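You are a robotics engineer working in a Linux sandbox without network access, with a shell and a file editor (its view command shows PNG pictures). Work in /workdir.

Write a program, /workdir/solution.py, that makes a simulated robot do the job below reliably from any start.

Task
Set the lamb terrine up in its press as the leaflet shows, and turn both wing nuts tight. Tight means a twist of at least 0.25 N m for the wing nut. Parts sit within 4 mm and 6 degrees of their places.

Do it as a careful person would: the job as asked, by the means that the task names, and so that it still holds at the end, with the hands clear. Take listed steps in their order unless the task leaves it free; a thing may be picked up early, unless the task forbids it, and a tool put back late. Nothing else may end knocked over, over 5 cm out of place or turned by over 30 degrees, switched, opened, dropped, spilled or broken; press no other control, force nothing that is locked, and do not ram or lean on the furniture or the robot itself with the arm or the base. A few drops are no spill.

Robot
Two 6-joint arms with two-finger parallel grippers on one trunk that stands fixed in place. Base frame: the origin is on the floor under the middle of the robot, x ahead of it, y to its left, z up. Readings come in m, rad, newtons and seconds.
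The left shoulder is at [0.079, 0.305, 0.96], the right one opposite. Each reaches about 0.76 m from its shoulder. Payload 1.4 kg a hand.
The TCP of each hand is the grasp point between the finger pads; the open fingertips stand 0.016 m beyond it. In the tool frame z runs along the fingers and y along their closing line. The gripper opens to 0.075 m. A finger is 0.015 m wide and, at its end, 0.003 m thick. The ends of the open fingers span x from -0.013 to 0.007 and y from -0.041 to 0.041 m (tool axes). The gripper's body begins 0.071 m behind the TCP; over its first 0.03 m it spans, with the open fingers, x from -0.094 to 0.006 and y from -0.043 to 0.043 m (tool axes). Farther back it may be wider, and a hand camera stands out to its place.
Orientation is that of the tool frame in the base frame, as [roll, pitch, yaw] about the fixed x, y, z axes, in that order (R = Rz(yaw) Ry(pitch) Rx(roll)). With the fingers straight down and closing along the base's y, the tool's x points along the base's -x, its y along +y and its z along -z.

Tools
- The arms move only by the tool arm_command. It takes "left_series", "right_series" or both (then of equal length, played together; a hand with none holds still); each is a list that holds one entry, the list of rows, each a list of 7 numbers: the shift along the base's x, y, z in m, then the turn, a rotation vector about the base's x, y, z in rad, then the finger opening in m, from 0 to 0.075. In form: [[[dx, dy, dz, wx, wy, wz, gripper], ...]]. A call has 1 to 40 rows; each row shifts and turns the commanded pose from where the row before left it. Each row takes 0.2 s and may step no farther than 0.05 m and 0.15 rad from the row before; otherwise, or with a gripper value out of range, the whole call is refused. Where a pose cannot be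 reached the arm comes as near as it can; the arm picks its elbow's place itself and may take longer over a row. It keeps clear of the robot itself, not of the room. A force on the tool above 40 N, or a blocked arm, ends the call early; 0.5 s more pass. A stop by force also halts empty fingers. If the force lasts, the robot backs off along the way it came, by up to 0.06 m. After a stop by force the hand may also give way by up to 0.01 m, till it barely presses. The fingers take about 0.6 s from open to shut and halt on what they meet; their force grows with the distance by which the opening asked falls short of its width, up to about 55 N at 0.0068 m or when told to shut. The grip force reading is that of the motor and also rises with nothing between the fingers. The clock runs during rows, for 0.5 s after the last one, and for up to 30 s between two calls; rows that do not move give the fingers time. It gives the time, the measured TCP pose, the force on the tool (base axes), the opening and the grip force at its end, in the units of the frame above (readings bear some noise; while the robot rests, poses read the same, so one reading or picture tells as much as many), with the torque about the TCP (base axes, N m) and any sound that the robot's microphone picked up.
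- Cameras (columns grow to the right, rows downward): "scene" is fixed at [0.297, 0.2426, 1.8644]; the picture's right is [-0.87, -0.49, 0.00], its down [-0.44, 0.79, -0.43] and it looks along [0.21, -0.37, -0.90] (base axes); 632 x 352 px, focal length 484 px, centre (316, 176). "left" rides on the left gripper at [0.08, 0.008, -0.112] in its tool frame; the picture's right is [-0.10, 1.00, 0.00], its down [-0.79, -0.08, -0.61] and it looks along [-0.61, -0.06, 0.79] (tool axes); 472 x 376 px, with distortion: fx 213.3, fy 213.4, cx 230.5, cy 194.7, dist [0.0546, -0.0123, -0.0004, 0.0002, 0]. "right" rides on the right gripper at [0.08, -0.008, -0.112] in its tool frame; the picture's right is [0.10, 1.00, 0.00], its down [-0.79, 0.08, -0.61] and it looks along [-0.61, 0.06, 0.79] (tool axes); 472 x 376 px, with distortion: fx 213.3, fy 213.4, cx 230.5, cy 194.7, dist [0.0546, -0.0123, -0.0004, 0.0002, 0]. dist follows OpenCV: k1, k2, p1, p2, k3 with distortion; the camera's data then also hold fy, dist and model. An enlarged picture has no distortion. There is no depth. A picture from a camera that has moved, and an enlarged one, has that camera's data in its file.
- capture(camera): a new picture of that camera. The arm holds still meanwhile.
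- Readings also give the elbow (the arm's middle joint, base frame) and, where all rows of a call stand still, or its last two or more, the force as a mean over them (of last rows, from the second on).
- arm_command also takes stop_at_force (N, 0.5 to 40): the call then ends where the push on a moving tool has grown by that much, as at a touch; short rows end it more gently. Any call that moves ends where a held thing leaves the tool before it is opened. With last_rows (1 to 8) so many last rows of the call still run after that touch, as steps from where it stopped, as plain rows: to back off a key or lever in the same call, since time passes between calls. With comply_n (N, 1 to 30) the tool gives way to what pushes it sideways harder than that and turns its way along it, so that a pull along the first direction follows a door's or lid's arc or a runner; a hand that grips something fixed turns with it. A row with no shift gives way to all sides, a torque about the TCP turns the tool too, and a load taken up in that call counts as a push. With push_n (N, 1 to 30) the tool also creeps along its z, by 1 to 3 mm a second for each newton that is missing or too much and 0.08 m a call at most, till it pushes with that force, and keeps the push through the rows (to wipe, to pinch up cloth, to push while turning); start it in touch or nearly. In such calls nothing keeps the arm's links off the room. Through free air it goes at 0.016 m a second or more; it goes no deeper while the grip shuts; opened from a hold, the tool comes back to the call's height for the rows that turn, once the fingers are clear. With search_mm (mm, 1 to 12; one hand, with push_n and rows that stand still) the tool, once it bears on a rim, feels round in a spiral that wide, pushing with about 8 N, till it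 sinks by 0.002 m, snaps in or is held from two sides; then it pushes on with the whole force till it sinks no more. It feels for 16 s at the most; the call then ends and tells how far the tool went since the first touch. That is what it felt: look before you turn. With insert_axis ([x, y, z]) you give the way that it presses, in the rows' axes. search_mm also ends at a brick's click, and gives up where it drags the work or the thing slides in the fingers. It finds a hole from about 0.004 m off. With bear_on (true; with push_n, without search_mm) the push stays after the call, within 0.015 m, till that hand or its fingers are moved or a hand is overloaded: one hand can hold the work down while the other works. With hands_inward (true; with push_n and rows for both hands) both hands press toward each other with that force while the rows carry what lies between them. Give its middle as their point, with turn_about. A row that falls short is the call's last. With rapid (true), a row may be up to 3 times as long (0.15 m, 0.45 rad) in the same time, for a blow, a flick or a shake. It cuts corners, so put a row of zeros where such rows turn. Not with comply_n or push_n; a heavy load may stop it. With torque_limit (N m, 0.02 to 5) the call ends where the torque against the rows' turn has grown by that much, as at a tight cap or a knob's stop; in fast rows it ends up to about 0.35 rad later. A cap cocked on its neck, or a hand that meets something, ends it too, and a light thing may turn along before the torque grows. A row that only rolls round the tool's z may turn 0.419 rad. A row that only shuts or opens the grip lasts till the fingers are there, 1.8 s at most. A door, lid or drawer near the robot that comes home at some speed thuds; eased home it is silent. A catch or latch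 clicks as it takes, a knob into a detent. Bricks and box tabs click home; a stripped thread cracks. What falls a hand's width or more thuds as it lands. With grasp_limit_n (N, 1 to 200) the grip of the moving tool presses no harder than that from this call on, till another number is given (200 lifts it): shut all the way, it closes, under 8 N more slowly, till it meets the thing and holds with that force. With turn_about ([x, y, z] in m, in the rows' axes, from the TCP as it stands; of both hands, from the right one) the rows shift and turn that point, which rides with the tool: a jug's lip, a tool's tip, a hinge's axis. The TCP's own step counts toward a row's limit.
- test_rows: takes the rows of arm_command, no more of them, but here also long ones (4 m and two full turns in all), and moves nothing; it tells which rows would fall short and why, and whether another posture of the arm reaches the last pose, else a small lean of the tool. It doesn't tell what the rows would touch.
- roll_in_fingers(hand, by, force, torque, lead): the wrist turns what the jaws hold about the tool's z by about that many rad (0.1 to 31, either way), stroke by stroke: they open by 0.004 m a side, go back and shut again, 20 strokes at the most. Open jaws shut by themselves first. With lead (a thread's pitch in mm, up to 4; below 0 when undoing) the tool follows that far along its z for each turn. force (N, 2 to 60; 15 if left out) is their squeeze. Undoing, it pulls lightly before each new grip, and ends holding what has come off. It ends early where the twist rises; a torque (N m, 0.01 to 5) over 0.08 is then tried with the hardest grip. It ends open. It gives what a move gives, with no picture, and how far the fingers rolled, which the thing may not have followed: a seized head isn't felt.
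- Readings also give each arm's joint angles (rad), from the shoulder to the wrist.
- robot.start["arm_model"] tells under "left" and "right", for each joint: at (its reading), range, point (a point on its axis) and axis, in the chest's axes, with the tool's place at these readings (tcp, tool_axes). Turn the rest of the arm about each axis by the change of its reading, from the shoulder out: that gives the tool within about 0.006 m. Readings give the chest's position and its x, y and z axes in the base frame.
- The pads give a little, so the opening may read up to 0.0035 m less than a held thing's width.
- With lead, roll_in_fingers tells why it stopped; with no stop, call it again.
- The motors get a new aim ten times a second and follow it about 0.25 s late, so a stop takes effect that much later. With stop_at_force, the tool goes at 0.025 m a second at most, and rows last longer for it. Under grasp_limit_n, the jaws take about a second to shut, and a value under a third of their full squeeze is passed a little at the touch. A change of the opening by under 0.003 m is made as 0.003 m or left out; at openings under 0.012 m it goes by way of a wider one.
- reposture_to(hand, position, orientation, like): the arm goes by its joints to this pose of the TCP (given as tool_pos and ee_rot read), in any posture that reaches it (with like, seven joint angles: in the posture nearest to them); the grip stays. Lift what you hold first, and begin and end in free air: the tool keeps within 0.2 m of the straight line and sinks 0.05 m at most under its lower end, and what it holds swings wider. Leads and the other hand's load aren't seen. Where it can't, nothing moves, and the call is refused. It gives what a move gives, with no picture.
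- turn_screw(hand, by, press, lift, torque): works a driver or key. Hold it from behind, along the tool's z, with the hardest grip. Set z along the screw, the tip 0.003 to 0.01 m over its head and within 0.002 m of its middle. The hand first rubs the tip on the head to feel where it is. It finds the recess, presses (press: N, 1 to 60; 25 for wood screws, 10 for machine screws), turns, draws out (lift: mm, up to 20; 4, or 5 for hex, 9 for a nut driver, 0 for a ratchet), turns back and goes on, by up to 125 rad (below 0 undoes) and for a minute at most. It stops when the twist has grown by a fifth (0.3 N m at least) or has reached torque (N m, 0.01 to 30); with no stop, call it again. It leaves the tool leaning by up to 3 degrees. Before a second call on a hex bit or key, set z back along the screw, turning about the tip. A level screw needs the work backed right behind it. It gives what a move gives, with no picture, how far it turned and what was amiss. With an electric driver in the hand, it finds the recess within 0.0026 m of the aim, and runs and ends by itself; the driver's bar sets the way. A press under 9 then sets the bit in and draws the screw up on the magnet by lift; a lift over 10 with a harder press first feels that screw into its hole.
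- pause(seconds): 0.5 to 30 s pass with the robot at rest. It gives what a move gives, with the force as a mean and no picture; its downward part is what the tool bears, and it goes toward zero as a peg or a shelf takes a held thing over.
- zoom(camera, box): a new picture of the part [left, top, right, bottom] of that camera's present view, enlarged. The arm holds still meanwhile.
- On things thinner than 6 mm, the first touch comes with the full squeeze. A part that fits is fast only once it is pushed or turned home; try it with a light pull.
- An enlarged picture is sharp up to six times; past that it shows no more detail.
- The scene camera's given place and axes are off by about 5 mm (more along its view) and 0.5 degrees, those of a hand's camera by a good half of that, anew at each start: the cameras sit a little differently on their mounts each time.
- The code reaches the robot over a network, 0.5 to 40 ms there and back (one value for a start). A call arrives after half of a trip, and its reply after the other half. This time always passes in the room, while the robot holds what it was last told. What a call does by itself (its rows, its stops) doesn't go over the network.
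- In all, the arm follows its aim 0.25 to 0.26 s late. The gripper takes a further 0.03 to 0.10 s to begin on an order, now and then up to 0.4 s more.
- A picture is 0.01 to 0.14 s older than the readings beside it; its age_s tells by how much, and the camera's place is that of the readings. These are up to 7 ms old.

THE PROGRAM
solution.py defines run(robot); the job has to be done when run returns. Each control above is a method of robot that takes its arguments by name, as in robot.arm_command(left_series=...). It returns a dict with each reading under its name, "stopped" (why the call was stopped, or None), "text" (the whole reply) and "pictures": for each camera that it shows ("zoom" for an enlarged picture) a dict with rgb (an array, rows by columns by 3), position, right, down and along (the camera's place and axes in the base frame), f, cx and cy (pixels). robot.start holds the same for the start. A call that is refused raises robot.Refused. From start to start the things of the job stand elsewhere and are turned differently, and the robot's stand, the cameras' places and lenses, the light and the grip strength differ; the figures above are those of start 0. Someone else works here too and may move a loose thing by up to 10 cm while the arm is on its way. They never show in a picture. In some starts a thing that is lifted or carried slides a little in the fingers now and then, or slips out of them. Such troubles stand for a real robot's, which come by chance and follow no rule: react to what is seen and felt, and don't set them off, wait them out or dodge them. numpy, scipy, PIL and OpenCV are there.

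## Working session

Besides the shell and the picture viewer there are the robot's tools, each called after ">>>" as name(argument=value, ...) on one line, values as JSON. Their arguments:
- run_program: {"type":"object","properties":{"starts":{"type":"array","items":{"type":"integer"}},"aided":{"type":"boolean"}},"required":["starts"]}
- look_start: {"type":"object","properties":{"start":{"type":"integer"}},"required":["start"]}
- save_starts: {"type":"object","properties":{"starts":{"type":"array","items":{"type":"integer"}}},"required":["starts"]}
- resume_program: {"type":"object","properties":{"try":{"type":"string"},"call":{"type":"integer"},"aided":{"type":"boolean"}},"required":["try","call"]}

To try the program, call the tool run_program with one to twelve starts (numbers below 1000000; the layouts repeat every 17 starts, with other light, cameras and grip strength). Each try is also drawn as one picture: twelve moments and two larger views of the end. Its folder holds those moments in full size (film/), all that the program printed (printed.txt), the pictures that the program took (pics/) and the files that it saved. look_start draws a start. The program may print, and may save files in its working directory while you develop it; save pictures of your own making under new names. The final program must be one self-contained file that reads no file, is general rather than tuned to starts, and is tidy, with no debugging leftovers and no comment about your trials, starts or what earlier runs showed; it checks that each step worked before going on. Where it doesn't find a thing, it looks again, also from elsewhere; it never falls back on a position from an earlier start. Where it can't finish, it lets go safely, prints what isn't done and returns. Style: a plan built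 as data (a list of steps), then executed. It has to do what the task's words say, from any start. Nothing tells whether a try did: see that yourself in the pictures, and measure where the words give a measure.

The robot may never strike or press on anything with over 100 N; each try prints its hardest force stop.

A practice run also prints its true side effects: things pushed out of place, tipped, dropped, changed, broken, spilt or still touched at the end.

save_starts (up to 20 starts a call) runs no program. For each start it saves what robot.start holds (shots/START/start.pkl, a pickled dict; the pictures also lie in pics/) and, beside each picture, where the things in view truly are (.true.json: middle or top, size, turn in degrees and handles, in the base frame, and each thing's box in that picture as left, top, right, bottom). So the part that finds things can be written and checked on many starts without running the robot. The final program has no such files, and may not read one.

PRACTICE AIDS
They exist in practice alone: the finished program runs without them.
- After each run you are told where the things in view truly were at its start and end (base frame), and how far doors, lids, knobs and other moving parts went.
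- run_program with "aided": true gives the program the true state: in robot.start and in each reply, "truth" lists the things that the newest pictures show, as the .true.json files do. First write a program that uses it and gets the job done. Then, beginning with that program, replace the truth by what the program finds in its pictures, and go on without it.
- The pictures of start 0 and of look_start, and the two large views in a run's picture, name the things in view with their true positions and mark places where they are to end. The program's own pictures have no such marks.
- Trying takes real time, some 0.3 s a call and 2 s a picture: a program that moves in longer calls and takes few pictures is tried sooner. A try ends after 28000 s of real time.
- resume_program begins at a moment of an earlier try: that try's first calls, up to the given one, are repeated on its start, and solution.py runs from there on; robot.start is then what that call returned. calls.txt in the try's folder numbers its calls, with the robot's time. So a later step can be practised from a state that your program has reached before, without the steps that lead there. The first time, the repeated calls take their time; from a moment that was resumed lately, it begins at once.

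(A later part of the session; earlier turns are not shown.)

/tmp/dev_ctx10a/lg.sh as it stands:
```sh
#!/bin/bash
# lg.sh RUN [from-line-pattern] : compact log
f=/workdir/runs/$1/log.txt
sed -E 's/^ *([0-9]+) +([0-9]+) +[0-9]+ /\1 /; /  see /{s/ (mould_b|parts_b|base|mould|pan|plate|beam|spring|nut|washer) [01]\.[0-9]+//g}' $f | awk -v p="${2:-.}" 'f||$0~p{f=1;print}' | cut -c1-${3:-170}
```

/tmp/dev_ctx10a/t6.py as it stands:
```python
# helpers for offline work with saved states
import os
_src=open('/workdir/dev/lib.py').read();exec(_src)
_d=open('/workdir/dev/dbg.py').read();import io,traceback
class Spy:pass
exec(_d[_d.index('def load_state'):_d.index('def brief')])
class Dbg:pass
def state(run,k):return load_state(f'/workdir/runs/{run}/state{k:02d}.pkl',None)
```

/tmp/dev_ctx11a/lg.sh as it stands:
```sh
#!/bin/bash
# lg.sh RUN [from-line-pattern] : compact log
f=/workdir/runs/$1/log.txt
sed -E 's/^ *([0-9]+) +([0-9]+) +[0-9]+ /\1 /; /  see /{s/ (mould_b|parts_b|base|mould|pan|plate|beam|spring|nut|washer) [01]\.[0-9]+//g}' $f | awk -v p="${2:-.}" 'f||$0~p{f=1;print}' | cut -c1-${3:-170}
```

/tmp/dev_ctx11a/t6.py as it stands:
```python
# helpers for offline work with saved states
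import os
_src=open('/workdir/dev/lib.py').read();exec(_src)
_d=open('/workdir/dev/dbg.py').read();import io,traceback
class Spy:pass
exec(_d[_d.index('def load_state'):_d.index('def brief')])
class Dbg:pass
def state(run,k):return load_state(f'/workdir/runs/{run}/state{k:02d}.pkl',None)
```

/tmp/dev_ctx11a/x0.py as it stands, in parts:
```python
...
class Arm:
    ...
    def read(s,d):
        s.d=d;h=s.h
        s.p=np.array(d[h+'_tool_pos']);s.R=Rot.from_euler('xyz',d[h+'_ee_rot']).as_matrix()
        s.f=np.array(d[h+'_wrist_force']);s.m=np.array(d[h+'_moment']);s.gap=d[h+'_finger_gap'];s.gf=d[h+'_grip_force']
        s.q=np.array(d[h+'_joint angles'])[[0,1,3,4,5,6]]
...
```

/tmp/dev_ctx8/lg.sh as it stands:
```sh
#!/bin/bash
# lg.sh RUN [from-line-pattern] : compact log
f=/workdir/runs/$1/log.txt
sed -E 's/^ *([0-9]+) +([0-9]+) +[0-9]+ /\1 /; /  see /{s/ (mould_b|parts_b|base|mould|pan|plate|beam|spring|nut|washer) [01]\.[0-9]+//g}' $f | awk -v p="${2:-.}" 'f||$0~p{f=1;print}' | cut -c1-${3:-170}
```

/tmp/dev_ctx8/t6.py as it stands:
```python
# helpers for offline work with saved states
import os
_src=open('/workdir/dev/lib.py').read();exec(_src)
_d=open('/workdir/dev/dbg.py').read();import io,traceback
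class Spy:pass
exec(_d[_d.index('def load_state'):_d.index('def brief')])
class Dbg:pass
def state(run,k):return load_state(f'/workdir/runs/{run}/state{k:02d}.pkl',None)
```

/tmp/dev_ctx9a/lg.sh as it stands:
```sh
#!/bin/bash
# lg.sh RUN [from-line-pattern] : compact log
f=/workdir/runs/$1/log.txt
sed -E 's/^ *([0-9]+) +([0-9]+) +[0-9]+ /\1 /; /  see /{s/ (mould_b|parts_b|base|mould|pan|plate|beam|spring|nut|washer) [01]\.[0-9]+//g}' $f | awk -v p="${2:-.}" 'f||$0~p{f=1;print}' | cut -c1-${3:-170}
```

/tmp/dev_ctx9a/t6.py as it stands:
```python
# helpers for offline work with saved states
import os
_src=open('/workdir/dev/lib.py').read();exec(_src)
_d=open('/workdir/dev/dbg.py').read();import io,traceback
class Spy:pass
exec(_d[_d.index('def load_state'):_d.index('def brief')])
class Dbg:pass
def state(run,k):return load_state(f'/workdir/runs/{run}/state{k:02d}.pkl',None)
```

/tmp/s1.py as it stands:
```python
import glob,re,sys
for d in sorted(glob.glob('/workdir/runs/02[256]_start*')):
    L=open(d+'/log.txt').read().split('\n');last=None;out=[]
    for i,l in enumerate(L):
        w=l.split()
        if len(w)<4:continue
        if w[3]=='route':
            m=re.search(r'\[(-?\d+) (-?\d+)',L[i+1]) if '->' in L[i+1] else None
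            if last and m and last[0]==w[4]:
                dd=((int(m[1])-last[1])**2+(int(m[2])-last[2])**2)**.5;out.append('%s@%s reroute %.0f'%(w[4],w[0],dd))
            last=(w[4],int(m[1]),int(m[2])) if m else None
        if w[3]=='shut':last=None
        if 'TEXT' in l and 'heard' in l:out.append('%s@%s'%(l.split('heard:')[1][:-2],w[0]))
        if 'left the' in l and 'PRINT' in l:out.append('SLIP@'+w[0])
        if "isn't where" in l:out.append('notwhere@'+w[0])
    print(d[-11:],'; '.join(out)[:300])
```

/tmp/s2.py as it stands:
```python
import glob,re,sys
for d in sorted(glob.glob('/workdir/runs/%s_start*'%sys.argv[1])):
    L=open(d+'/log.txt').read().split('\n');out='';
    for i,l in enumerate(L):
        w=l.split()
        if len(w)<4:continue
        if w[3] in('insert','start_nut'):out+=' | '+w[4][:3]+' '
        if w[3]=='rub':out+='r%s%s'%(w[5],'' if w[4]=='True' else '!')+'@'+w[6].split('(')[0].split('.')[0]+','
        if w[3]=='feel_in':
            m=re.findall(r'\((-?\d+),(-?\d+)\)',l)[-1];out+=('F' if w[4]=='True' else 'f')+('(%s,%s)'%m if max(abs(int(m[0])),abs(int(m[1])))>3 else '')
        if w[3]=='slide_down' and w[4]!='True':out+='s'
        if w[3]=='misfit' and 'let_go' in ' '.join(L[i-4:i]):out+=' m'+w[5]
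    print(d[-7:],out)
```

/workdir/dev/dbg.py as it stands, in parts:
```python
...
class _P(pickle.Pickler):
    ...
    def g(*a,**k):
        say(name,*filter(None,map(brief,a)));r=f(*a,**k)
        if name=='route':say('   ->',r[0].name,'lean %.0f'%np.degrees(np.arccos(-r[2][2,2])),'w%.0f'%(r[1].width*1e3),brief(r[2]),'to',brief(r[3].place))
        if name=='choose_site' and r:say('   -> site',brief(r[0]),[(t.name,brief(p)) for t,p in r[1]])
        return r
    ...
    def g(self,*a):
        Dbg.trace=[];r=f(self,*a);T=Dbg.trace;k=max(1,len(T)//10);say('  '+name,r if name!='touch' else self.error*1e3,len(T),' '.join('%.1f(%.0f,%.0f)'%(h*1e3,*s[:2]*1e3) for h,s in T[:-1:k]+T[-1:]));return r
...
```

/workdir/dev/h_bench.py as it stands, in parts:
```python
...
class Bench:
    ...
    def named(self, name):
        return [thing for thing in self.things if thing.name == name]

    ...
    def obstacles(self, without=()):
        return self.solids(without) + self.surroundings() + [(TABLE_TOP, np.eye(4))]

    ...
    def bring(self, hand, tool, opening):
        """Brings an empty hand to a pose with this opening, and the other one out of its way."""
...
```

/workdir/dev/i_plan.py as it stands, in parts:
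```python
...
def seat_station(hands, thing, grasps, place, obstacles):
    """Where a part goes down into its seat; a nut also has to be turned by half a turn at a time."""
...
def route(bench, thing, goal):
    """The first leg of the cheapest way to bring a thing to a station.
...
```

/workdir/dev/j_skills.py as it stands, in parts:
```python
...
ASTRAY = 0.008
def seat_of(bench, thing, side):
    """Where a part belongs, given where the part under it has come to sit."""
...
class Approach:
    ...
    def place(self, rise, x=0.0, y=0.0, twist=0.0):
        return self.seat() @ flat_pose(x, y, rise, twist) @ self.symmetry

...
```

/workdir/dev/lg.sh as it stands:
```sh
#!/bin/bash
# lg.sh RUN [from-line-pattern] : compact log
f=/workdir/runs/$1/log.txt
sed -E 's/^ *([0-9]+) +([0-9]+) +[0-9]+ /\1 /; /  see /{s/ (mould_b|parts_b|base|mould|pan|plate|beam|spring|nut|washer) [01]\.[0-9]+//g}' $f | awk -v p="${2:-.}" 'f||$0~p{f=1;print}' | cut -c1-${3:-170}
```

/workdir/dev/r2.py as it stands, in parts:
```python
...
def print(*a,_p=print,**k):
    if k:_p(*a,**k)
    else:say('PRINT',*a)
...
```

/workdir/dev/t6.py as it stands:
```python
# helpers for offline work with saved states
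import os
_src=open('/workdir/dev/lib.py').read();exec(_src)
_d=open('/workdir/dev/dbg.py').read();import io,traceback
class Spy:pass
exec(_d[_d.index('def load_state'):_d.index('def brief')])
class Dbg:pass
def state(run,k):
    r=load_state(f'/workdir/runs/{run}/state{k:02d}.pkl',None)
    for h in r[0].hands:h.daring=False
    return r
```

```bash
cd /workdir/dev; export OMP_NUM_THREADS=1 OPENBLAS_NUM_THREADS=1; for s in 0 16 40 35 37 38 39 44 48 49; do d=../runs/026_start$s; echo $s $(tail -1 $d/log.txt | cut -c1-20) $(stat -c %y $d/see001.jpg | cut -c12-19) $(stat -c %y $d/log.txt | cut -c12-19); done
cat > t8.py <<'E'
exec(open('/workdir/dev/t6.py').read())
def lean(T):return np.degrees(np.arccos(-T[2,2]))
for run,name,side in (('026_start35','nut',-1),('026_start40','beam',0),('025_start6','plate',0)):
  for dar in (False,True):
    b=state(run,99)[0];t=[t for t in b.named(name) if not t.seat][0]
    for h in b.hands:h.daring=dar
    goal=seat_station(b.hands,t,t.kind.grasps,seat_of(b,t,side),b.obstacles([t]))
    try:h,g,T,st=route(b,t,goal);print(run,dar,h.name,lean(T),g.point,st is goal,st.place[:3,3])
    except Trouble as e:print(run,dar,e)
E
python t8.py
```

```text
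0 83 80 231 STA 11:40:41 11:44:13
16 1134 1670 2904 STA 11:40:21 12:28:27
40 374 417 712 STA 11:40:34 11:52:09
35 744 911 1535 STA 11:40:25 12:05:37
37 1088 1571 3035 STA 11:40:52 12:31:06
38 1143 1654 3053 STA 11:40:20 12:30:56
39 1065 1538 2855 STA 11:40:58 12:28:11
44 611 820 1319 STA 11:40:34 12:02:16
48 1164 1729 3141 STA 11:40:44 12:32:41
49 1124 1632 2926 STA 11:40:19 12:28:48
026_start35 False there is no way to bring the nut to its place
026_start35 True right 11.54511108678981 [0.    0.    0.014] False [0.377 0.037 0.868]
026_start40 False right 31.575725042065837 [0.    0.    0.009] True [0.449 0.026 0.85 ]
026_start40 True right 31.575725042065837 [0.    0.    0.009] True [0.449 0.026 0.85 ]
025_start6 False there is no way to bring the plate to its place
025_start6 True right 50.09745192148306 [0.042 0.    0.029] False [0.46 0.23 0.74]
```

```bash
cd /workdir/dev; python build.py dbg.py r2.py
cp /tmp/s1.py /tmp/s2.py /workdir/dev/; python -m pyflakes ../solution.py 2>/dev/null | head
```

```text
2993 lines
```

>>> run_program(starts=[0,62,60,57,67,53,59,64,58,52,61,55], aided=true)

```text
start 0: the program ran to its end; ended at 1860 s after 1327 calls; force stops 0; side effects: none; picture: runs/027_start0/film.png
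truly, at the start (base frame, m): press base middle [0.739, -0.085, 0.816], turned -97.0 degrees; drip pan middle [0.57, 0.065, 0.748], turned -90.0 degrees; terrine mould middle [0.474, 0.037, 0.77], turned 93.0 degrees; pressing plate middle [0.515, -0.077, 0.758], turned 0.0 degrees; press beam middle [0.583, -0.275, 0.748], turned -90.0 degrees; press spring middle [0.625, -0.139, 0.745], turned -56.0 degrees; thick washer middle [0.515, -0.31, 0.749], turned 90.0 degrees; press spring middle [0.5, -0.214, 0.755], turned -15.0 degrees; thick washer middle [0.515, -0.37, 0.749], turned 90.0 degrees; wing nut middle [0.413, -0.129, 0.742], turned -114.0 degrees; wing nut middle [0.442, -0.398, 0.748], turned 125.0 degrees; spout cap middle [0.442, 0.31, 0.748], turned 90.0 degrees; goat cheese round middle [0.417, 0.523, 0.748], turned 90.0 degrees; mixing wheel middle [0.442, 0.225, 0.754], turned 90.0 degrees; shaker lid middle [0.527, 0.318, 0.766], turned 90.0 degrees; drying board middle [0.487, 0.27, 0.739], turned -90.0 degrees
truly, at the end (base frame, m): press base middle [0.429, 0.033, 0.824], turned -91.0 degrees; drip pan middle [0.431, 0.034, 0.771], turned -91.0 degrees; terrine mould middle [0.428, 0.034, 0.797], turned 89.0 degrees; pressing plate middle [0.427, 0.033, 0.832], turned 89.0 degrees; press beam middle [0.427, 0.034, 0.858], turned -91.0 degrees; press spring middle [0.429, 0.141, 0.881], turned -10.0 degrees; thick washer middle [0.428, 0.14, 0.897], turned 149.0 degrees; thick washer middle [0.423, -0.075, 0.897], turned 170.0 degrees; wing nut middle [0.428, 0.141, 0.909], turned 58.0 degrees; wing nut middle [0.423, -0.075, 0.909], turned -56.0 degrees; goat cheese round middle [0.417, 0.523, 0.748], turned 90.0 degrees

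start 62: the program ran to its end; ended at 1750 s after 1135 calls; force stops 0; side effects: none; picture: runs/027_start62/film.png
truly, at the start (base frame, m): press base middle [0.743, 0.071, 0.816], turned 86.0 degrees; drip pan middle [0.559, 0.218, 0.748], turned -89.0 degrees; terrine mould middle [0.412, 0.214, 0.77], turned 73.0 degrees; pressing plate middle [0.508, 0.075, 0.758], turned 1.0 degrees; press beam middle [0.577, -0.131, 0.748], turned -93.0 degrees; press spring middle [0.635, 0.002, 0.745], turned 81.0 degrees; thick washer middle [0.507, -0.163, 0.749], turned 87.0 degrees; press spring middle [0.632, 0.031, 0.739], turned -140.0 degrees; thick washer middle [0.505, -0.223, 0.749], turned 87.0 degrees; wing nut middle [0.454, -0.035, 0.748], turned -96.0 degrees; wing nut middle [0.4, -0.026, 0.738], turned -30.0 degrees; mould board middle [0.505, 0.177, 0.735], turned -89.0 degrees; press parts board middle [0.509, -0.128, 0.743], turned -93.0 degrees; mixing wheel middle [0.442, 0.375, 0.754], turned 90.0 degrees; sealing ring middle [0.527, 0.375, 0.75], turned 90.0 degrees; drying board middle [0.487, 0.42, 0.739], turned -90.0 degrees
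truly, at the end (base frame, m): press base middle [0.425, 0.186, 0.824], turned 90.0 degrees; drip pan middle [0.426, 0.186, 0.771], turned -90.0 degrees; terrine mould middle [0.424, 0.186, 0.797], turned -90.0 degrees; pressing plate middle [0.423, 0.187, 0.832], turned -90.0 degrees; press beam middle [0.423, 0.186, 0.858], turned 90.0 degrees; press spring middle [0.422, 0.078, 0.881], turned 51.0 degrees; thick washer middle [0.42, 0.294, 0.897], turned 109.0 degrees; press spring middle [0.421, 0.294, 0.881], turned 112.0 degrees; thick washer middle [0.422, 0.079, 0.897], turned 163.0 degrees; wing nut middle [0.422, 0.078, 0.909], turned 59.0 degrees; wing nut middle [0.421, 0.294, 0.909], turned 81.0 degrees; spout cap middle [0.442, 0.46, 0.748], turned 90.0 degrees

start 60: the program ran to its end; ended at 222 s after 145 calls; force stops 0; side effects: none; picture: runs/027_start60/film.png
truly, at the start (base frame, m): press base middle [0.752, 0.087, 0.816], turned -91.0 degrees; drip pan middle [0.574, 0.204, 0.748], turned -91.0 degrees; terrine mould middle [0.434, 0.217, 0.77], turned 117.0 degrees; pressing plate middle [0.516, 0.064, 0.758], turned -1.0 degrees; press beam middle [0.583, -0.125, 0.748], turned -90.0 degrees; press spring middle [0.534, -0.054, 0.755], turned 46.0 degrees; thick washer middle [0.515, -0.16, 0.749], turned 90.0 degrees; press spring middle [0.643, -0.051, 0.739], turned -85.0 degrees; thick washer middle [0.515, -0.22, 0.749], turned 90.0 degrees; wing nut middle [0.454, -0.163, 0.748], turned 109.0 degrees; wing nut middle [0.434, -0.231, 0.748], turned -103.0 degrees; press parts board middle [0.515, -0.125, 0.743], turned -90.0 degrees; mould board middle [0.518, 0.166, 0.735], turned -91.0 degrees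; tea towel middle [0.538, -0.429, 0.759], its own corners [[0.687, -0.384, 0.737], [0.55, -0.407, 0.737], [0.418, -0.503, 0.748], [0.509, -0.442, 0.788]], 19% lying open; wooden tray middle [0.56, -0.405, 0.747], turned -90.0 degrees; mixing wheel middle [0.442, 0.375, 0.754], turned 90.0 degrees
truly, at the end (base frame, m): press base middle [0.736, 0.063, 0.816], turned -95.0 degrees; drip pan middle [0.574, 0.204, 0.748], turned -91.0 degrees; terrine mould middle [0.441, -0.056, 0.77], turned -113.0 degrees; pressing plate middle [0.587, 0.057, 0.758], turned 22.0 degrees; press beam middle [0.583, -0.125, 0.748], turned -90.0 degrees; press spring middle [0.534, -0.054, 0.755], turned 46.0 degrees; thick washer middle [0.515, -0.16, 0.749], turned 90.0 degrees; press spring middle [0.643, -0.051, 0.739], turned -85.0 degrees; wing nut middle [0.453, -0.163, 0.748], turned 109.0 degrees; wing nut middle [0.434, -0.231, 0.748], turned -103.0 degrees; terrine press leaflet middle [0.939, -0.077, 0.863], turned -88.0 degrees; press parts board middle [0.515, -0.125, 0.743], turned -90.0 degrees; mould board middle [0.518, 0.166, 0.735], turned -91.0 degrees; shaker beaker middle [0.63, 0.37, 0.796], turned -90.0 degrees; gravy shaker leaflet middle [0.944, 0.37, 0.863], turned -90.0 degrees; sealing ring middle [0.527, 0.375, 0.75], turned 90.0 degrees

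start 57: the program ran to its end; ended at 1516 s after 1055 calls; force stops 0; side effects: none; picture: runs/027_start57/film.png
truly, at the start (base frame, m): press base middle [0.742, -0.032, 0.816], turned -93.0 degrees; drip pan middle [0.582, 0.169, 0.748], turned -90.0 degrees; terrine mould middle [0.467, 0.174, 0.77], turned -90.0 degrees; pressing plate middle [0.527, 0.027, 0.758], turned 0.0 degrees; press beam middle [0.594, -0.169, 0.748], turned -85.0 degrees; press spring middle [0.54, -0.135, 0.755], turned -16.0 degrees; thick washer middle [0.529, -0.209, 0.749], turned 95.0 degrees; press spring middle [0.628, -0.065, 0.745], turned -86.0 degrees; thick washer middle [0.534, -0.269, 0.749], turned 95.0 degrees; wing nut middle [0.488, -0.158, 0.748], turned 93.0 degrees; wing nut middle [0.418, -0.201, 0.739], turned -167.0 degrees; mould board middle [0.527, 0.129, 0.735], turned -90.0 degrees; mixing wheel middle [0.442, 0.325, 0.754], turned 90.0 degrees; sealing ring middle [0.527, 0.325, 0.75], turned 90.0 degrees; drying board middle [0.487, 0.37, 0.739], turned -90.0 degrees; spout cap middle [0.442, 0.41, 0.748], turned 90.0 degrees
truly, at the end (base frame, m): press base middle [0.438, 0.043, 0.824], turned -91.0 degrees; drip pan middle [0.439, 0.043, 0.771], turned -91.0 degrees; terrine mould middle [0.437, 0.043, 0.797], turned -91.0 degrees; pressing plate middle [0.435, 0.043, 0.832], turned -92.0 degrees; press beam middle [0.435, 0.044, 0.858], turned -91.0 degrees; press spring middle [0.433, -0.065, 0.88], turned -6.0 degrees; thick washer middle [0.435, 0.151, 0.897], turned 115.0 degrees; press spring middle [0.435, 0.151, 0.881], turned -69.0 degrees; thick washer middle [0.432, -0.065, 0.897], turned 138.0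 degrees; wing nut middle [0.435, 0.151, 0.909], turned 68.0 degrees; wing nut middle [0.432, -0.065, 0.909], turned 105.0 degrees; goat cheese round middle [0.417, 0.623, 0.748], turned 90.0 degrees; spout cap middle [0.442, 0.41, 0.748], turned 90.0 degrees

start 67: the program did not end by itself; ended at 12 s after 15 calls; force stops 0; side effects: none; picture: runs/027_start67/film.png
truly, at the start (base frame, m): press base middle [0.627, 0.118, 0.816], turned -88.0 degrees; drip pan middle [0.47, 0.265, 0.748], turned -90.0 degrees; terrine mould middle [0.355, 0.27, 0.77], turned -90.0 degrees; pressing plate middle [0.415, 0.123, 0.758], turned 0.0 degrees; press beam middle [0.297, 0.047, 0.745], turned 91.0 degrees; press spring middle [0.544, 0.091, 0.739], turned 75.0 degrees; thick washer middle [0.415, -0.11, 0.749], turned 90.0 degrees; press spring middle [0.479, 0.034, 0.755], turned -28.0 degrees; thick washer middle [0.415, -0.17, 0.749], turned 90.0 degrees; wing nut middle [0.365, 0.015, 0.748], turned 13.0 degrees; wing nut middle [0.302, -0.178, 0.738], turned 7.0 degrees; spout cap middle [0.342, 0.51, 0.748], turned 90.0 degrees; shaker lid middle [0.427, 0.518, 0.766], turned 90.0 degrees; mixing wheel middle [0.342, 0.425, 0.754], turned 90.0 degrees; drying board middle [0.387, 0.47, 0.739], turned -90.0 degrees; sealing ring middle [0.427, 0.425, 0.75], turned 90.0 degrees
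truly, at the end (base frame, m): press base middle [0.627, 0.118, 0.816], turned -88.0 degrees; drip pan middle [0.47, 0.265, 0.748], turned -90.0 degrees; terrine mould middle [0.355, 0.27, 0.77], turned -90.0 degrees; pressing plate middle [0.415, 0.123, 0.758], turned 0.0 degrees; press beam middle [0.297, 0.047, 0.745], turned 91.0 degrees; press spring middle [0.544, 0.091, 0.739], turned 75.0 degrees; thick washer middle [0.415, -0.11, 0.749], turned 90.0 degrees; press spring middle [0.479, 0.034, 0.755], turned -28.0 degrees; thick washer middle [0.415, -0.17, 0.749], turned 90.0 degrees; wing nut middle [0.365, 0.015, 0.748], turned 13.0 degrees; wing nut middle [0.302, -0.178, 0.738], turned 7.0 degrees; spout cap middle [0.342, 0.51, 0.748], turned 90.0 degrees; mixing wheel middle [0.342, 0.425, 0.754], turned 90.0 degrees; goat cheese round middle [0.317, 0.723, 0.748], turned 90.0 degrees; drying board middle [0.387, 0.47, 0.739], turned -90.0 degrees; shaker lid middle [0.427, 0.518, 0.766], turned 90.0 degrees

start 53: the program did not end by itself; ended at 13 s after 16 calls; force stops 0; side effects: none; picture: runs/027_start53/film.png
truly, at the start (base frame, m): press base middle [0.625, -0.158, 0.816], turned -93.0 degrees; drip pan middle [0.47, 0.165, 0.748], turned -90.0 degrees; terrine mould middle [0.355, 0.17, 0.77], turned -90.0 degrees; pressing plate middle [0.415, 0.024, 0.758], turned 0.0 degrees; press beam middle [0.483, -0.175, 0.748], turned -90.0 degrees; press spring middle [0.401, -0.02, 0.745], turned -56.0 degrees; thick washer middle [0.415, -0.21, 0.749], turned 90.0 degrees; press spring middle [0.415, -0.145, 0.755], turned 90.0 degrees; thick washer middle [0.415, -0.27, 0.749], turned 90.0 degrees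; wing nut middle [0.307, -0.17, 0.739], turned 10.0 degrees; wing nut middle [0.372, -0.185, 0.748], turned -55.0 degrees; press parts board middle [0.415, -0.175, 0.743], turned -90.0 degrees; mould board middle [0.415, 0.125, 0.735], turned -90.0 degrees; tea towel middle [0.438, -0.479, 0.759], its own corners [[0.587, -0.434, 0.737], [0.45, -0.457, 0.737], [0.318, -0.553, 0.748], [0.409, -0.492, 0.788]], 19% lying open; wooden tray middle [0.46, -0.455, 0.747], turned -90.0 degrees; mixing wheel middle [0.342, 0.325, 0.754], turned 90.0 degrees
truly, at the end (base frame, m): press base middle [0.625, -0.158, 0.816], turned -93.0 degrees; drip pan middle [0.47, 0.165, 0.748], turned -90.0 degrees; terrine mould middle [0.355, 0.17, 0.77], turned -90.0 degrees; pressing plate middle [0.415, 0.024, 0.758], turned 0.0 degrees; press beam middle [0.483, -0.175, 0.748], turned -90.0 degrees; press spring middle [0.401, -0.02, 0.745], turned -56.0 degrees; thick washer middle [0.415, -0.21, 0.749], turned 90.0 degrees; press spring middle [0.415, -0.145, 0.755], turned 90.0 degrees; thick washer middle [0.415, -0.27, 0.749], turned 90.0 degrees; wing nut middle [0.307, -0.17, 0.739], turned 10.0 degrees; wing nut middle [0.372, -0.185, 0.748], turned -55.0 degrees; spout cap middle [0.342, 0.41, 0.748], turned 90.0 degrees; mixing wheel middle [0.342, 0.325, 0.754], turned 90.0 degrees; shaker lid middle [0.427, 0.418, 0.766], turned 90.0 degrees; drying board middle [0.387, 0.37, 0.739], turned -90.0 degrees; tea towel middle [0.438, -0.479, 0.759], its own corners [[0.587, -0.434, 0.737], [0.45, -0.457, 0.737], [0.318, -0.553, 0.748], [0.409, -0.492, 0.788]], 19% lying open

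start 59: the program did not end by itself; ended at 13 s after 16 calls; force stops 0; side effects: none; picture: runs/027_start59/film.png
truly, at the start (base frame, m): press base middle [0.635, 0.047, 0.816], turned -92.0 degrees; drip pan middle [0.463, 0.206, 0.748], turned -95.0 degrees; terrine mould middle [0.327, 0.217, 0.77], turned -98.0 degrees; pressing plate middle [0.397, 0.069, 0.758], turned -5.0 degrees; press beam middle [0.483, -0.125, 0.748], turned -90.0 degrees; press spring middle [0.543, -0.106, 0.739], turned 87.0 degrees; thick washer middle [0.415, -0.16, 0.749], turned 90.0 degrees; press spring middle [0.443, -0.072, 0.755], turned 2.0 degrees; thick washer middle [0.415, -0.22, 0.749], turned 90.0 degrees; wing nut middle [0.377, -0.096, 0.748], turned 86.0 degrees; wing nut middle [0.306, -0.025, 0.739], turned 81.0 degrees; mould board middle [0.405, 0.171, 0.735], turned -95.0 degrees; press parts board middle [0.415, -0.125, 0.743], turned -90.0 degrees; tea towel middle [0.438, -0.429, 0.759], its own corners [[0.587, -0.384, 0.737], [0.45, -0.407, 0.737], [0.318, -0.503, 0.748], [0.409, -0.442, 0.788]], 19% lying open; wooden tray middle [0.46, -0.405, 0.747], turned -90.0 degrees; mixing wheel middle [0.342, 0.375, 0.754], turned 90.0 degrees
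truly, at the end (base frame, m): press base middle [0.635, 0.047, 0.816], turned -92.0 degrees; drip pan middle [0.463, 0.206, 0.748], turned -95.0 degrees; terrine mould middle [0.327, 0.217, 0.77], turned -98.0 degrees; pressing plate middle [0.397, 0.069, 0.758], turned -5.0 degrees; press beam middle [0.483, -0.125, 0.748], turned -90.0 degrees; press spring middle [0.543, -0.106, 0.739], turned 87.0 degrees; thick washer middle [0.415, -0.16, 0.749], turned 90.0 degrees; press spring middle [0.443, -0.072, 0.755], turned 2.0 degrees; thick washer middle [0.415, -0.22, 0.749], turned 90.0 degrees; wing nut middle [0.377, -0.096, 0.748], turned 86.0 degrees; wing nut middle [0.306, -0.025, 0.739], turned 81.0 degrees; mixing wheel middle [0.342, 0.375, 0.754], turned 90.0 degrees; drying board middle [0.387, 0.42, 0.739], turned -90.0 degrees; shaker lid middle [0.427, 0.468, 0.766], turned 90.0 degrees; tea towel middle [0.438, -0.429, 0.759], its own corners [[0.587, -0.384, 0.737], [0.45, -0.407, 0.737], [0.318, -0.503, 0.748], [0.409, -0.442, 0.788]], 19% lying open; sealing ring middle [0.427, 0.375, 0.75], turned 90.0 degrees

start 64: the program ran to its end; ended at 946 s after 743 calls; force stops 0; side effects: none; picture: runs/027_start64/film.png
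truly, at the start (base frame, m): press base middle [0.63, 0.08, 0.816], turned 97.0 degrees; drip pan middle [0.464, 0.222, 0.748], turned -90.0 degrees; terrine mould middle [0.349, 0.226, 0.77], turned -90.0 degrees; pressing plate middle [0.409, 0.08, 0.758], turned 0.0 degrees; press beam middle [0.483, -0.125, 0.748], turned -90.0 degrees; press spring middle [0.512, 0.107, 0.755], turned -112.0 degrees; thick washer middle [0.415, -0.16, 0.749], turned 90.0 degrees; press spring middle [0.51, 0.026, 0.744], turned 44.0 degrees; thick washer middle [0.415, -0.22, 0.749], turned 90.0 degrees; wing nut middle [0.527, -0.118, 0.738], turned 90.0 degrees; wing nut middle [0.367, -0.075, 0.748], turned -91.0 degrees; spout cap middle [0.342, 0.46, 0.748], turned 90.0 degrees; mixing wheel middle [0.342, 0.375, 0.754], turned 90.0 degrees; shaker lid middle [0.427, 0.468, 0.766], turned 90.0 degrees; drying board middle [0.387, 0.42, 0.739], turned -90.0 degrees; sealing ring middle [0.427, 0.375, 0.75], turned 90.0 degrees
truly, at the end (base frame, m): press base middle [0.37, 0.184, 0.826], turned 89.0 degrees; drip pan middle [0.37, 0.184, 0.773], turned -92.0 degrees; terrine mould middle [0.37, 0.185, 0.799], turned -91.0 degrees; pressing plate middle [0.371, 0.185, 0.834], turned -91.0 degrees; press beam middle [0.371, 0.184, 0.86], turned -91.0 degrees; press spring middle [0.373, 0.291, 0.883], turned 54.0 degrees; thick washer middle [0.373, 0.292, 0.899], turned 126.0 degrees; press spring middle [0.368, 0.076, 0.883], turned 145.0 degrees; thick washer middle [0.367, 0.076, 0.899], turned -174.0 degrees; wing nut middle [0.527, -0.118, 0.738], turned 90.0 degrees; wing nut middle [0.367, -0.075, 0.748], turned -91.0 degrees; spout cap middle [0.342,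 0.46, 0.748], turned 90.0 degrees; mixing wheel middle [0.342, 0.375, 0.754], turned 90.0 degrees; drying board middle [0.387, 0.42, 0.739], turned -90.0 degrees; shaker lid middle [0.427, 0.468, 0.766], turned 90.0 degrees; sealing ring middle [0.427, 0.375, 0.75], turned 90.0 degrees

start 58: the program ran to its end; ended at 1718 s after 1139 calls; force stops 0; side effects: none; picture: runs/027_start58/film.png
truly, at the start (base frame, m): press base middle [0.684, 0.059, 0.816], turned -88.0 degrees; drip pan middle [0.52, 0.215, 0.748], turned -90.0 degrees; terrine mould middle [0.405, 0.22, 0.77], turned -90.0 degrees; pressing plate middle [0.465, 0.073, 0.758], turned 0.0 degrees; press beam middle [0.533, -0.125, 0.748], turned -90.0 degrees; press spring middle [0.582, 0.023, 0.745], turned 1.0 degrees; thick washer middle [0.465, -0.16, 0.749], turned 90.0 degrees; press spring middle [0.486, -0.035, 0.755], turned 49.0 degrees; thick washer middle [0.465, -0.22, 0.749], turned 90.0 degrees; wing nut middle [0.578, -0.17, 0.738], turned 91.0 degrees; wing nut middle [0.393, -0.032, 0.748], turned -13.0 degrees; press parts board middle [0.465, -0.125, 0.743], turned -90.0 degrees; mould board middle [0.465, 0.175, 0.735], turned -90.0 degrees; tea towel middle [0.488, -0.429, 0.759], its own corners [[0.637, -0.384, 0.737], [0.5, -0.407, 0.737], [0.368, -0.503, 0.748], [0.459, -0.442, 0.788]], 19% lying open; mixing wheel middle [0.392, 0.375, 0.754], turned 90.0 degrees; wooden tray middle [0.51, -0.405, 0.747], turned -90.0 degrees
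truly, at the end (base frame, m): press base middle [0.424, 0.176, 0.826], turned -92.0 degrees; drip pan middle [0.424, 0.176, 0.773], turned 89.0 degrees; terrine mould middle [0.423, 0.176, 0.799], turned -91.0 degrees; pressing plate middle [0.424, 0.176, 0.834], turned 88.0 degrees; press beam middle [0.424, 0.176, 0.86], turned -92.0 degrees; press spring middle [0.428, 0.284, 0.883], turned 72.0 degrees; thick washer middle [0.428, 0.284, 0.899], turned 126.0 degrees; press spring middle [0.42, 0.069, 0.882], turned 30.0 degrees; thick washer middle [0.42, 0.069, 0.899], turned 134.0 degrees; wing nut middle [0.42, 0.068, 0.911], turned 44.0 degrees; wing nut middle [0.428, 0.284, 0.911], turned 84.0 degrees; spout cap middle [0.392, 0.46, 0.748], turned 90.0 degrees; mixing wheel middle [0.392, 0.375, 0.754], turned 90.0 degrees

start 52: the program ran to its end; ended at 1550 s after 1051 calls; force stops 0; side effects: none; picture: runs/027_start52/film.png
truly, at the start (base frame, m): press base middle [0.621, -0.027, 0.816], turned -89.0 degrees; drip pan middle [0.464, 0.121, 0.748], turned -89.0 degrees; terrine mould middle [0.349, 0.123, 0.77], turned -89.0 degrees; pressing plate middle [0.412, -0.022, 0.758], turned 1.0 degrees; press beam middle [0.48, -0.223, 0.748], turned -91.0 degrees; press spring middle [0.423, -0.171, 0.755], turned -92.0 degrees; thick washer middle [0.411, -0.256, 0.749], turned 89.0 degrees; press spring middle [0.505, -0.002, 0.755], turned 96.0 degrees; thick washer middle [0.41, -0.316, 0.749], turned 89.0 degrees; wing nut middle [0.359, -0.216, 0.748], turned -142.0 degrees; wing nut middle [0.399, -0.354, 0.748], turned 10.0 degrees; spout cap middle [0.342, 0.36, 0.748], turned 90.0 degrees; shaker lid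 middle [0.427, 0.368, 0.766], turned 90.0 degrees; mixing wheel middle [0.342, 0.275, 0.754], turned 90.0 degrees; drying board middle [0.387, 0.32, 0.739], turned -90.0 degrees; sealing ring middle [0.427, 0.275, 0.75], turned 90.0 degrees
truly, at the end (base frame, m): press base middle [0.37, 0.079, 0.826], turned -89.0 degrees; drip pan middle [0.371, 0.078, 0.773], turned -89.0 degrees; terrine mould middle [0.372, 0.079, 0.799], turned -89.0 degrees; pressing plate middle [0.371, 0.079, 0.834], turned 91.0 degrees; press beam middle [0.371, 0.079, 0.86], turned -89.0 degrees; press spring middle [0.372, -0.029, 0.883], turned -63.0 degrees; thick washer middle [0.369, 0.186, 0.899], turned 122.0 degrees; press spring middle [0.369, 0.187, 0.882], turned 159.0 degrees; thick washer middle [0.372, -0.028, 0.899], turned -146.0 degrees; wing nut middle [0.369, 0.187, 0.911], turned -9.0 degrees; wing nut middle [0.372, -0.029, 0.911], turned 141.0 degrees; spout cap middle [0.342, 0.36, 0.748], turned 90.0 degrees; tea towel middle [0.438, -0.529, 0.759], its own corners [[0.587, -0.484, 0.737], [0.45, -0.507, 0.737], [0.318, -0.603, 0.748], [0.409, -0.542, 0.788]], 19% lying open; mixing wheel middle [0.342, 0.275, 0.754], turned 90.0 degrees; shaker lid middle [0.427, 0.368, 0.766], turned 90.0 degrees

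start 61: the program ran to its end; ended at 1776 s after 1174 calls; force stops 0; side effects: none; picture: runs/027_start61/film.png
truly, at the start (base frame, m): press base middle [0.64, -0.028, 0.816], turned -92.0 degrees; drip pan middle [0.47, 0.165, 0.748], turned -90.0 degrees; terrine mould middle [0.355, 0.17, 0.77], turned -90.0 degrees; pressing plate middle [0.415, 0.023, 0.758], turned 0.0 degrees; press beam middle [0.485, -0.176, 0.748], turned -87.0 degrees; press spring middle [0.43, -0.032, 0.745], turned 9.0 degrees; thick washer middle [0.419, -0.214, 0.749], turned 93.0 degrees; press spring middle [0.541, -0.039, 0.739], turned 59.0 degrees; thick washer middle [0.422, -0.274, 0.749], turned 93.0 degrees; wing nut middle [0.363, -0.036, 0.739], turned -93.0 degrees; wing nut middle [0.37, -0.165, 0.748], turned -130.0 degrees; press parts board middle [0.417, -0.179, 0.743], turned -87.0 degrees; mould board middle [0.415, 0.125, 0.735], turned -90.0 degrees; tea towel middle [0.438, -0.479, 0.759], its own corners [[0.587, -0.434, 0.737], [0.45, -0.457, 0.737], [0.318, -0.553, 0.748], [0.409, -0.492, 0.788]], 19% lying open; wooden tray middle [0.46, -0.455, 0.747], turned -90.0 degrees; mixing wheel middle [0.342, 0.325, 0.754], turned 90.0 degrees
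truly, at the end (base frame, m): press base middle [0.377, 0.129, 0.826], turned -91.0 degrees; drip pan middle [0.377, 0.129, 0.773], turned 89.0 degrees; terrine mould middle [0.378, 0.13, 0.799], turned -91.0 degrees; pressing plate middle [0.379, 0.13, 0.834], turned 89.0 degrees; press beam middle [0.377, 0.13, 0.86], turned -92.0 degrees; press spring middle [0.38, 0.237, 0.882], turned 22.0 degrees; thick washer middle [0.38, 0.237, 0.899], turned 120.0 degrees; press spring middle [0.374, 0.022, 0.883], turned -60.0 degrees; thick washer middle [0.374, 0.021, 0.899], turned 4.0 degrees; wing nut middle [0.38, 0.237, 0.911], turned 33.0 degrees; wing nut middle [0.375, 0.021, 0.911], turned -42.0 degrees; goat cheese round middle [0.317, 0.623, 0.748], turned 90.0 degrees; spout cap middle [0.342, 0.41, 0.748], turned 90.0 degrees; mixing wheel middle [0.342, 0.325, 0.754], turned 90.0 degrees; shaker lid middle [0.427, 0.418, 0.766], turned 90.0 degrees; drying board middle [0.387, 0.37, 0.739], turned -90.0 degrees

start 55: the program ran to its end; ended at 1591 s after 1096 calls; force stops 0; side effects: none; picture: runs/027_start55/film.png
truly, at the start (base frame, m): press base middle [0.639, -0.208, 0.816], turned 90.0 degrees; drip pan middle [0.469, 0.065, 0.748], turned -91.0 degrees; terrine mould middle [0.355, 0.072, 0.77], turned -91.0 degrees; pressing plate middle [0.412, -0.076, 0.758], turned -1.0 degrees; press beam middle [0.483, -0.275, 0.748], turned -90.0 degrees; press spring middle [0.399, -0.142, 0.755], turned 119.0 degrees; thick washer middle [0.415, -0.31, 0.749], turned 90.0 degrees; press spring middle [0.443, -0.215, 0.755], turned -40.0 degrees; thick washer middle [0.415, -0.37, 0.749], turned 90.0 degrees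; wing nut middle [0.309, -0.278, 0.739], turned 76.0 degrees; wing nut middle [0.354, -0.404, 0.748], turned 137.0 degrees; mould board middle [0.414, 0.026, 0.735], turned -91.0 degrees; press parts board middle [0.415, -0.275, 0.743], turned -90.0 degrees; mixing wheel middle [0.342, 0.225, 0.754], turned 90.0 degrees; sealing ring middle [0.427, 0.225, 0.75], turned 90.0 degrees; tea towel middle [0.438, -0.579, 0.759], its own corners [[0.587, -0.534, 0.737], [0.45, -0.557, 0.737], [0.318, -0.653, 0.748], [0.409, -0.592, 0.788]], 19% lying open
truly, at the end (base frame, m): press base middle [0.373, 0.026, 0.826], turned 89.0 degrees; drip pan middle [0.373, 0.025, 0.773], turned -92.0 degrees; terrine mould middle [0.373, 0.025, 0.799], turned -91.0 degrees; pressing plate middle [0.374, 0.024, 0.834], turned 89.0 degrees; press beam middle [0.374, 0.026, 0.86], turned -91.0 degrees; press spring middle [0.376, 0.133, 0.882], turned 89.0 degrees; thick washer middle [0.376, 0.133, 0.899], turned -172.0 degrees; press spring middle [0.371, -0.082, 0.882], turned -15.0 degrees; thick washer middle [0.371, -0.082, 0.899], turned -133.0 degrees; wing nut middle [0.375, 0.134, 0.911], turned 60.0 degrees; wing nut middle [0.371, -0.082, 0.911], turned 107.0 degrees; goat cheese round middle [0.317, 0.523, 0.748], turned 90.0 degrees; topping board middle [0.317, 0.715, 0.735], turned -90.0 degrees; spout cap middle [0.342, 0.31, 0.748], turned 90.0 degrees; lamb patty middle [0.417, 0.557, 0.747], turned 90.0 degrees; tea towel middle [0.438, -0.579, 0.759], its own corners [[0.587, -0.534, 0.737], [0.45, -0.557, 0.737], [0.318, -0.653, 0.748], [0.409, -0.592, 0.788]], 19% lying open
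```

```bash
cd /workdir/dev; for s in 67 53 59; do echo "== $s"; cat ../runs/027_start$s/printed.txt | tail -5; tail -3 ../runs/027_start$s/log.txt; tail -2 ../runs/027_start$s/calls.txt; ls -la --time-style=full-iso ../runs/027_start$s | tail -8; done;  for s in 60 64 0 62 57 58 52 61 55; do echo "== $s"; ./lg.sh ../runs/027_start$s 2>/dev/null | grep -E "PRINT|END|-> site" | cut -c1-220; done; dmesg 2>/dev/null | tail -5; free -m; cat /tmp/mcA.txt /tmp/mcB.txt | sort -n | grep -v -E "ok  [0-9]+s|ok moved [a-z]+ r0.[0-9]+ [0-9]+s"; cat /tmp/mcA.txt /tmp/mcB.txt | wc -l
```

```text
== 67
   0     0     7 free left
   1     2     9 free right
  15    12    29   see 1 scene f1738 z-1.0 
14 12.2 s zoom
15 12.3 s zoom
-rw-r--r--  1 agent agent 1067941 1970-01-01 00:00:00.000000000 +0000 film.png
-rw-r--r--  1 agent agent     183 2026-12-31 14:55:35.130407437 +0000 log.txt
-rw-r--r--  1 agent agent       5 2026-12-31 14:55:13.458795852 +0000 moves.pkl
drwxr-xr-x  2 agent agent    4096 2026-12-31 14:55:31.974167879 +0000 pics
-rw-r--r--  1 agent agent       0 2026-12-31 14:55:03.985526887 +0000 printed.txt
-rw-r--r--  1 agent agent  736692 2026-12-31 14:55:35.210407440 +0000 see001.jpg
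-rw-r--r--  1 agent agent  152967 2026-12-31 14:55:03.674406287 +0000 solution.py
-rw-r--r--  1 agent agent 1920424 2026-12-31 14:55:13.454406645 +0000 state00.pkl
== 53
   0     0     2 free left
   1     2     4 free right
  16    12    19   see 1 scene f1453 z-1.0 
15 12.6 s zoom
16 12.7 s zoom
-rw-r--r--  1 agent agent 1135211 1970-01-01 00:00:00.000000000 +0000 film.png
-rw-r--r--  1 agent agent     183 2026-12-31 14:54:41.422748212 +0000 log.txt
-rw-r--r--  1 agent agent       5 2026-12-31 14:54:24.572676846 +0000 moves.pkl
drwxr-xr-x  2 agent agent    4096 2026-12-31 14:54:40.394941573 +0000 pics
-rw-r--r--  1 agent agent       0 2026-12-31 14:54:21.860329868 +0000 printed.txt
-rw-r--r--  1 agent agent  959100 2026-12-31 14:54:41.450405475 +0000 see001.jpg
-rw-r--r--  1 agent agent  152967 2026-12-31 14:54:21.566500105 +0000 solution.py
-rw-r--r--  1 agent agent 1920424 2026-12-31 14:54:24.570857246 +0000 state00.pkl
== 59
   0     0     4 free left
   1     2     6 free right
  16    12    26   see 1 scene f1611 z-1.0 
15 12.8 s zoom
16 12.9 s zoom
-rw-r--r--  1 agent agent 1077894 1970-01-01 00:00:00.000000000 +0000 film.png
-rw-r--r--  1 agent agent     183 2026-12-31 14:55:12.574406613 +0000 log.txt
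-rw-r--r--  1 agent agent       5 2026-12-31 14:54:50.570405808 +0000 moves.pkl
drwxr-xr-x  2 agent agent    4096 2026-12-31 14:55:08.719142745 +0000 pics
-rw-r--r--  1 agent agent       0 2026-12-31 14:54:43.954405567 +0000 printed.txt
-rw-r--r--  1 agent agent  941503 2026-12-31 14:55:12.666406616 +0000 see001.jpg
-rw-r--r--  1 agent agent  152967 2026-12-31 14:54:43.627269660 +0000 solution.py
-rw-r--r--  1 agent agent 1920424 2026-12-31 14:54:50.558986247 +0000 state00.pkl
== 60
50    -> site [439 181 740 t0 y89] [('mould', '[442 -50 740 t0 y68]'), ('plate', '[592 63 740 t0 y23]')]
145 END       ~~~~~~~^^^^^^^^^^^^^^^^^^^^^^^^^^^^^^^^^^^^^^^^^^^^^^^^^^^^^^^^^^^^^^^^^^^^^^^^^^^^^^^^^^^^^^
== 64
50    -> site [375 183 740 t0 y90] [('mould', '[354 -185 740 t0 y90]'), ('pan', '[629 -210 730 t0 y0]'), ('plate', '[491 215 740 t0 y90]')]
601 PRINT start the first wing nut: the arm doesn't get to where it is sent
632 PRINT start the first wing nut: the arm doesn't get to where it is sent
658 PRINT start the first wing nut: the arm doesn't get to where it is sent
694 PRINT start the first wing nut: the arm doesn't get to where it is sent
725 PRINT start the first wing nut: the arm doesn't get to where it is sent
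725 PRINT Not done: start the first wing nut; start the second wing nut; run the wing nuts down; turn both wing nuts tight
== 0
63    -> site [456 -47 740 t0 y94] [('mould', '[450 -273 740 t0 y90]'), ('plate', '[450 139 740 t0 y0]'), ('nut', '[525 -283 747 t90 y180]')]
76 PRINT stand the base within reach: a move was stopped: stopped in row 9 (right hand): the held thing left the tool; the commanded pose is now the measured one
114 PRINT stand the base within reach: the base isn't where it was put
130    -> site [457 -46 740 t0 y94] [('mould', '[452 -272 740 t0 y90]'), ('plate', '[452 140 740 t0 y0]'), ('nut', '[527 -282 747 t90 y180]')]
259 PRINT stand the base within reach: the base doesn't stand well
274    -> site [449 33 740 t0 y90] [('plate', '[714 -298 730 t0 y0]')]
407 PRINT set the mould in the pan: a move was stopped: stopped in row 5 (right hand): the held thing left the tool; the commanded pose is now the measured one
938 PRINT start the second wing nut: the nut can't be put in as it is held
== 62
52    -> site [425 179 740 t0 y92] [('mould', '[432 -165 740 t0 y90]'), ('plate', '[582 73 740 t0 y23]')]
405 PRINT put the first spring on: there is no way to bring the spring to its place
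430 PRINT put the first spring on: there is no way to bring the spring to its place
== 57
51    -> site [449 40 740 t0 y90] [('mould', '[455 218 740 t0 y0]'), ('plate', '[605 43 740 t0 y0]')]
== 58
50    -> site [432 174 740 t0 y90] [('mould', '[395 -161 740 t0 y90]'), ('pan', '[557 214 740 t0 y90]'), ('plate', '[657 -236 730 t0 y0]')]
80 PRINT stand the base within reach: a move was stopped: stopped in row 6 (left hand): the held thing left the tool; the commanded pose is now the measured one
96    -> site [431 174 740 t0 y90] [('pan', '[556 214 740 t0 y90]'), ('plate', '[656 -236 730 t0 y0]')]
206 PRINT set the drip pan on the base: a move was stopped: stopped in row 8 (left hand): the held thing left the tool; the commanded pose is now the measured one
== 52
50    -> site [380 75 740 t0 y91] [('mould', '[580 -273 730 t0 y90]'), ('pan', '[505 115 740 t0 y90]'), ('plate', '[355 -148 740 t0 y45]')]
== 61
47    -> site [373 126 740 t0 y90] [('mould', '[614 -280 730 t0 y0]'), ('pan', '[502 158 740 t0 y90]'), ('plate', '[614 -205 730 t0 y0]'), ('nut', '[334 -109 747 t90 y30]
480 PRINT put the second spring on: the fingers missed the spring
576 PRINT put the second spring on: row 1 steps farther than a row can; nothing moved
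== 55
48    -> site [376 28 740 t0 y89] [('mould', '[355 -208 740 t0 y112]'), ('pan', '[505 67 740 t0 y90]'), ('plate', '[605 -383 730 t0 y0]')]
               total        used        free      shared  buff/cache   available
Mem:            3984         326        3714          13         135        3658
Swap:              0           0           0
14 L14 ok shove 25s
57 L6 ok 3:no way plate; moved spring r0.44 36s
68 L0 ok shove; moved spring r0.69 30s
77 L9 ok shove; moved spring r0.66; 5:no way spring; 6:no way spring 136s
82 L14 ok shove 35s
85 L0 ok shove; 0:no site; 0:no site 36s
94 L9 ok shove; moved beam r0.58 61s
100 L15 ok 2:no way mould 33s
102
```

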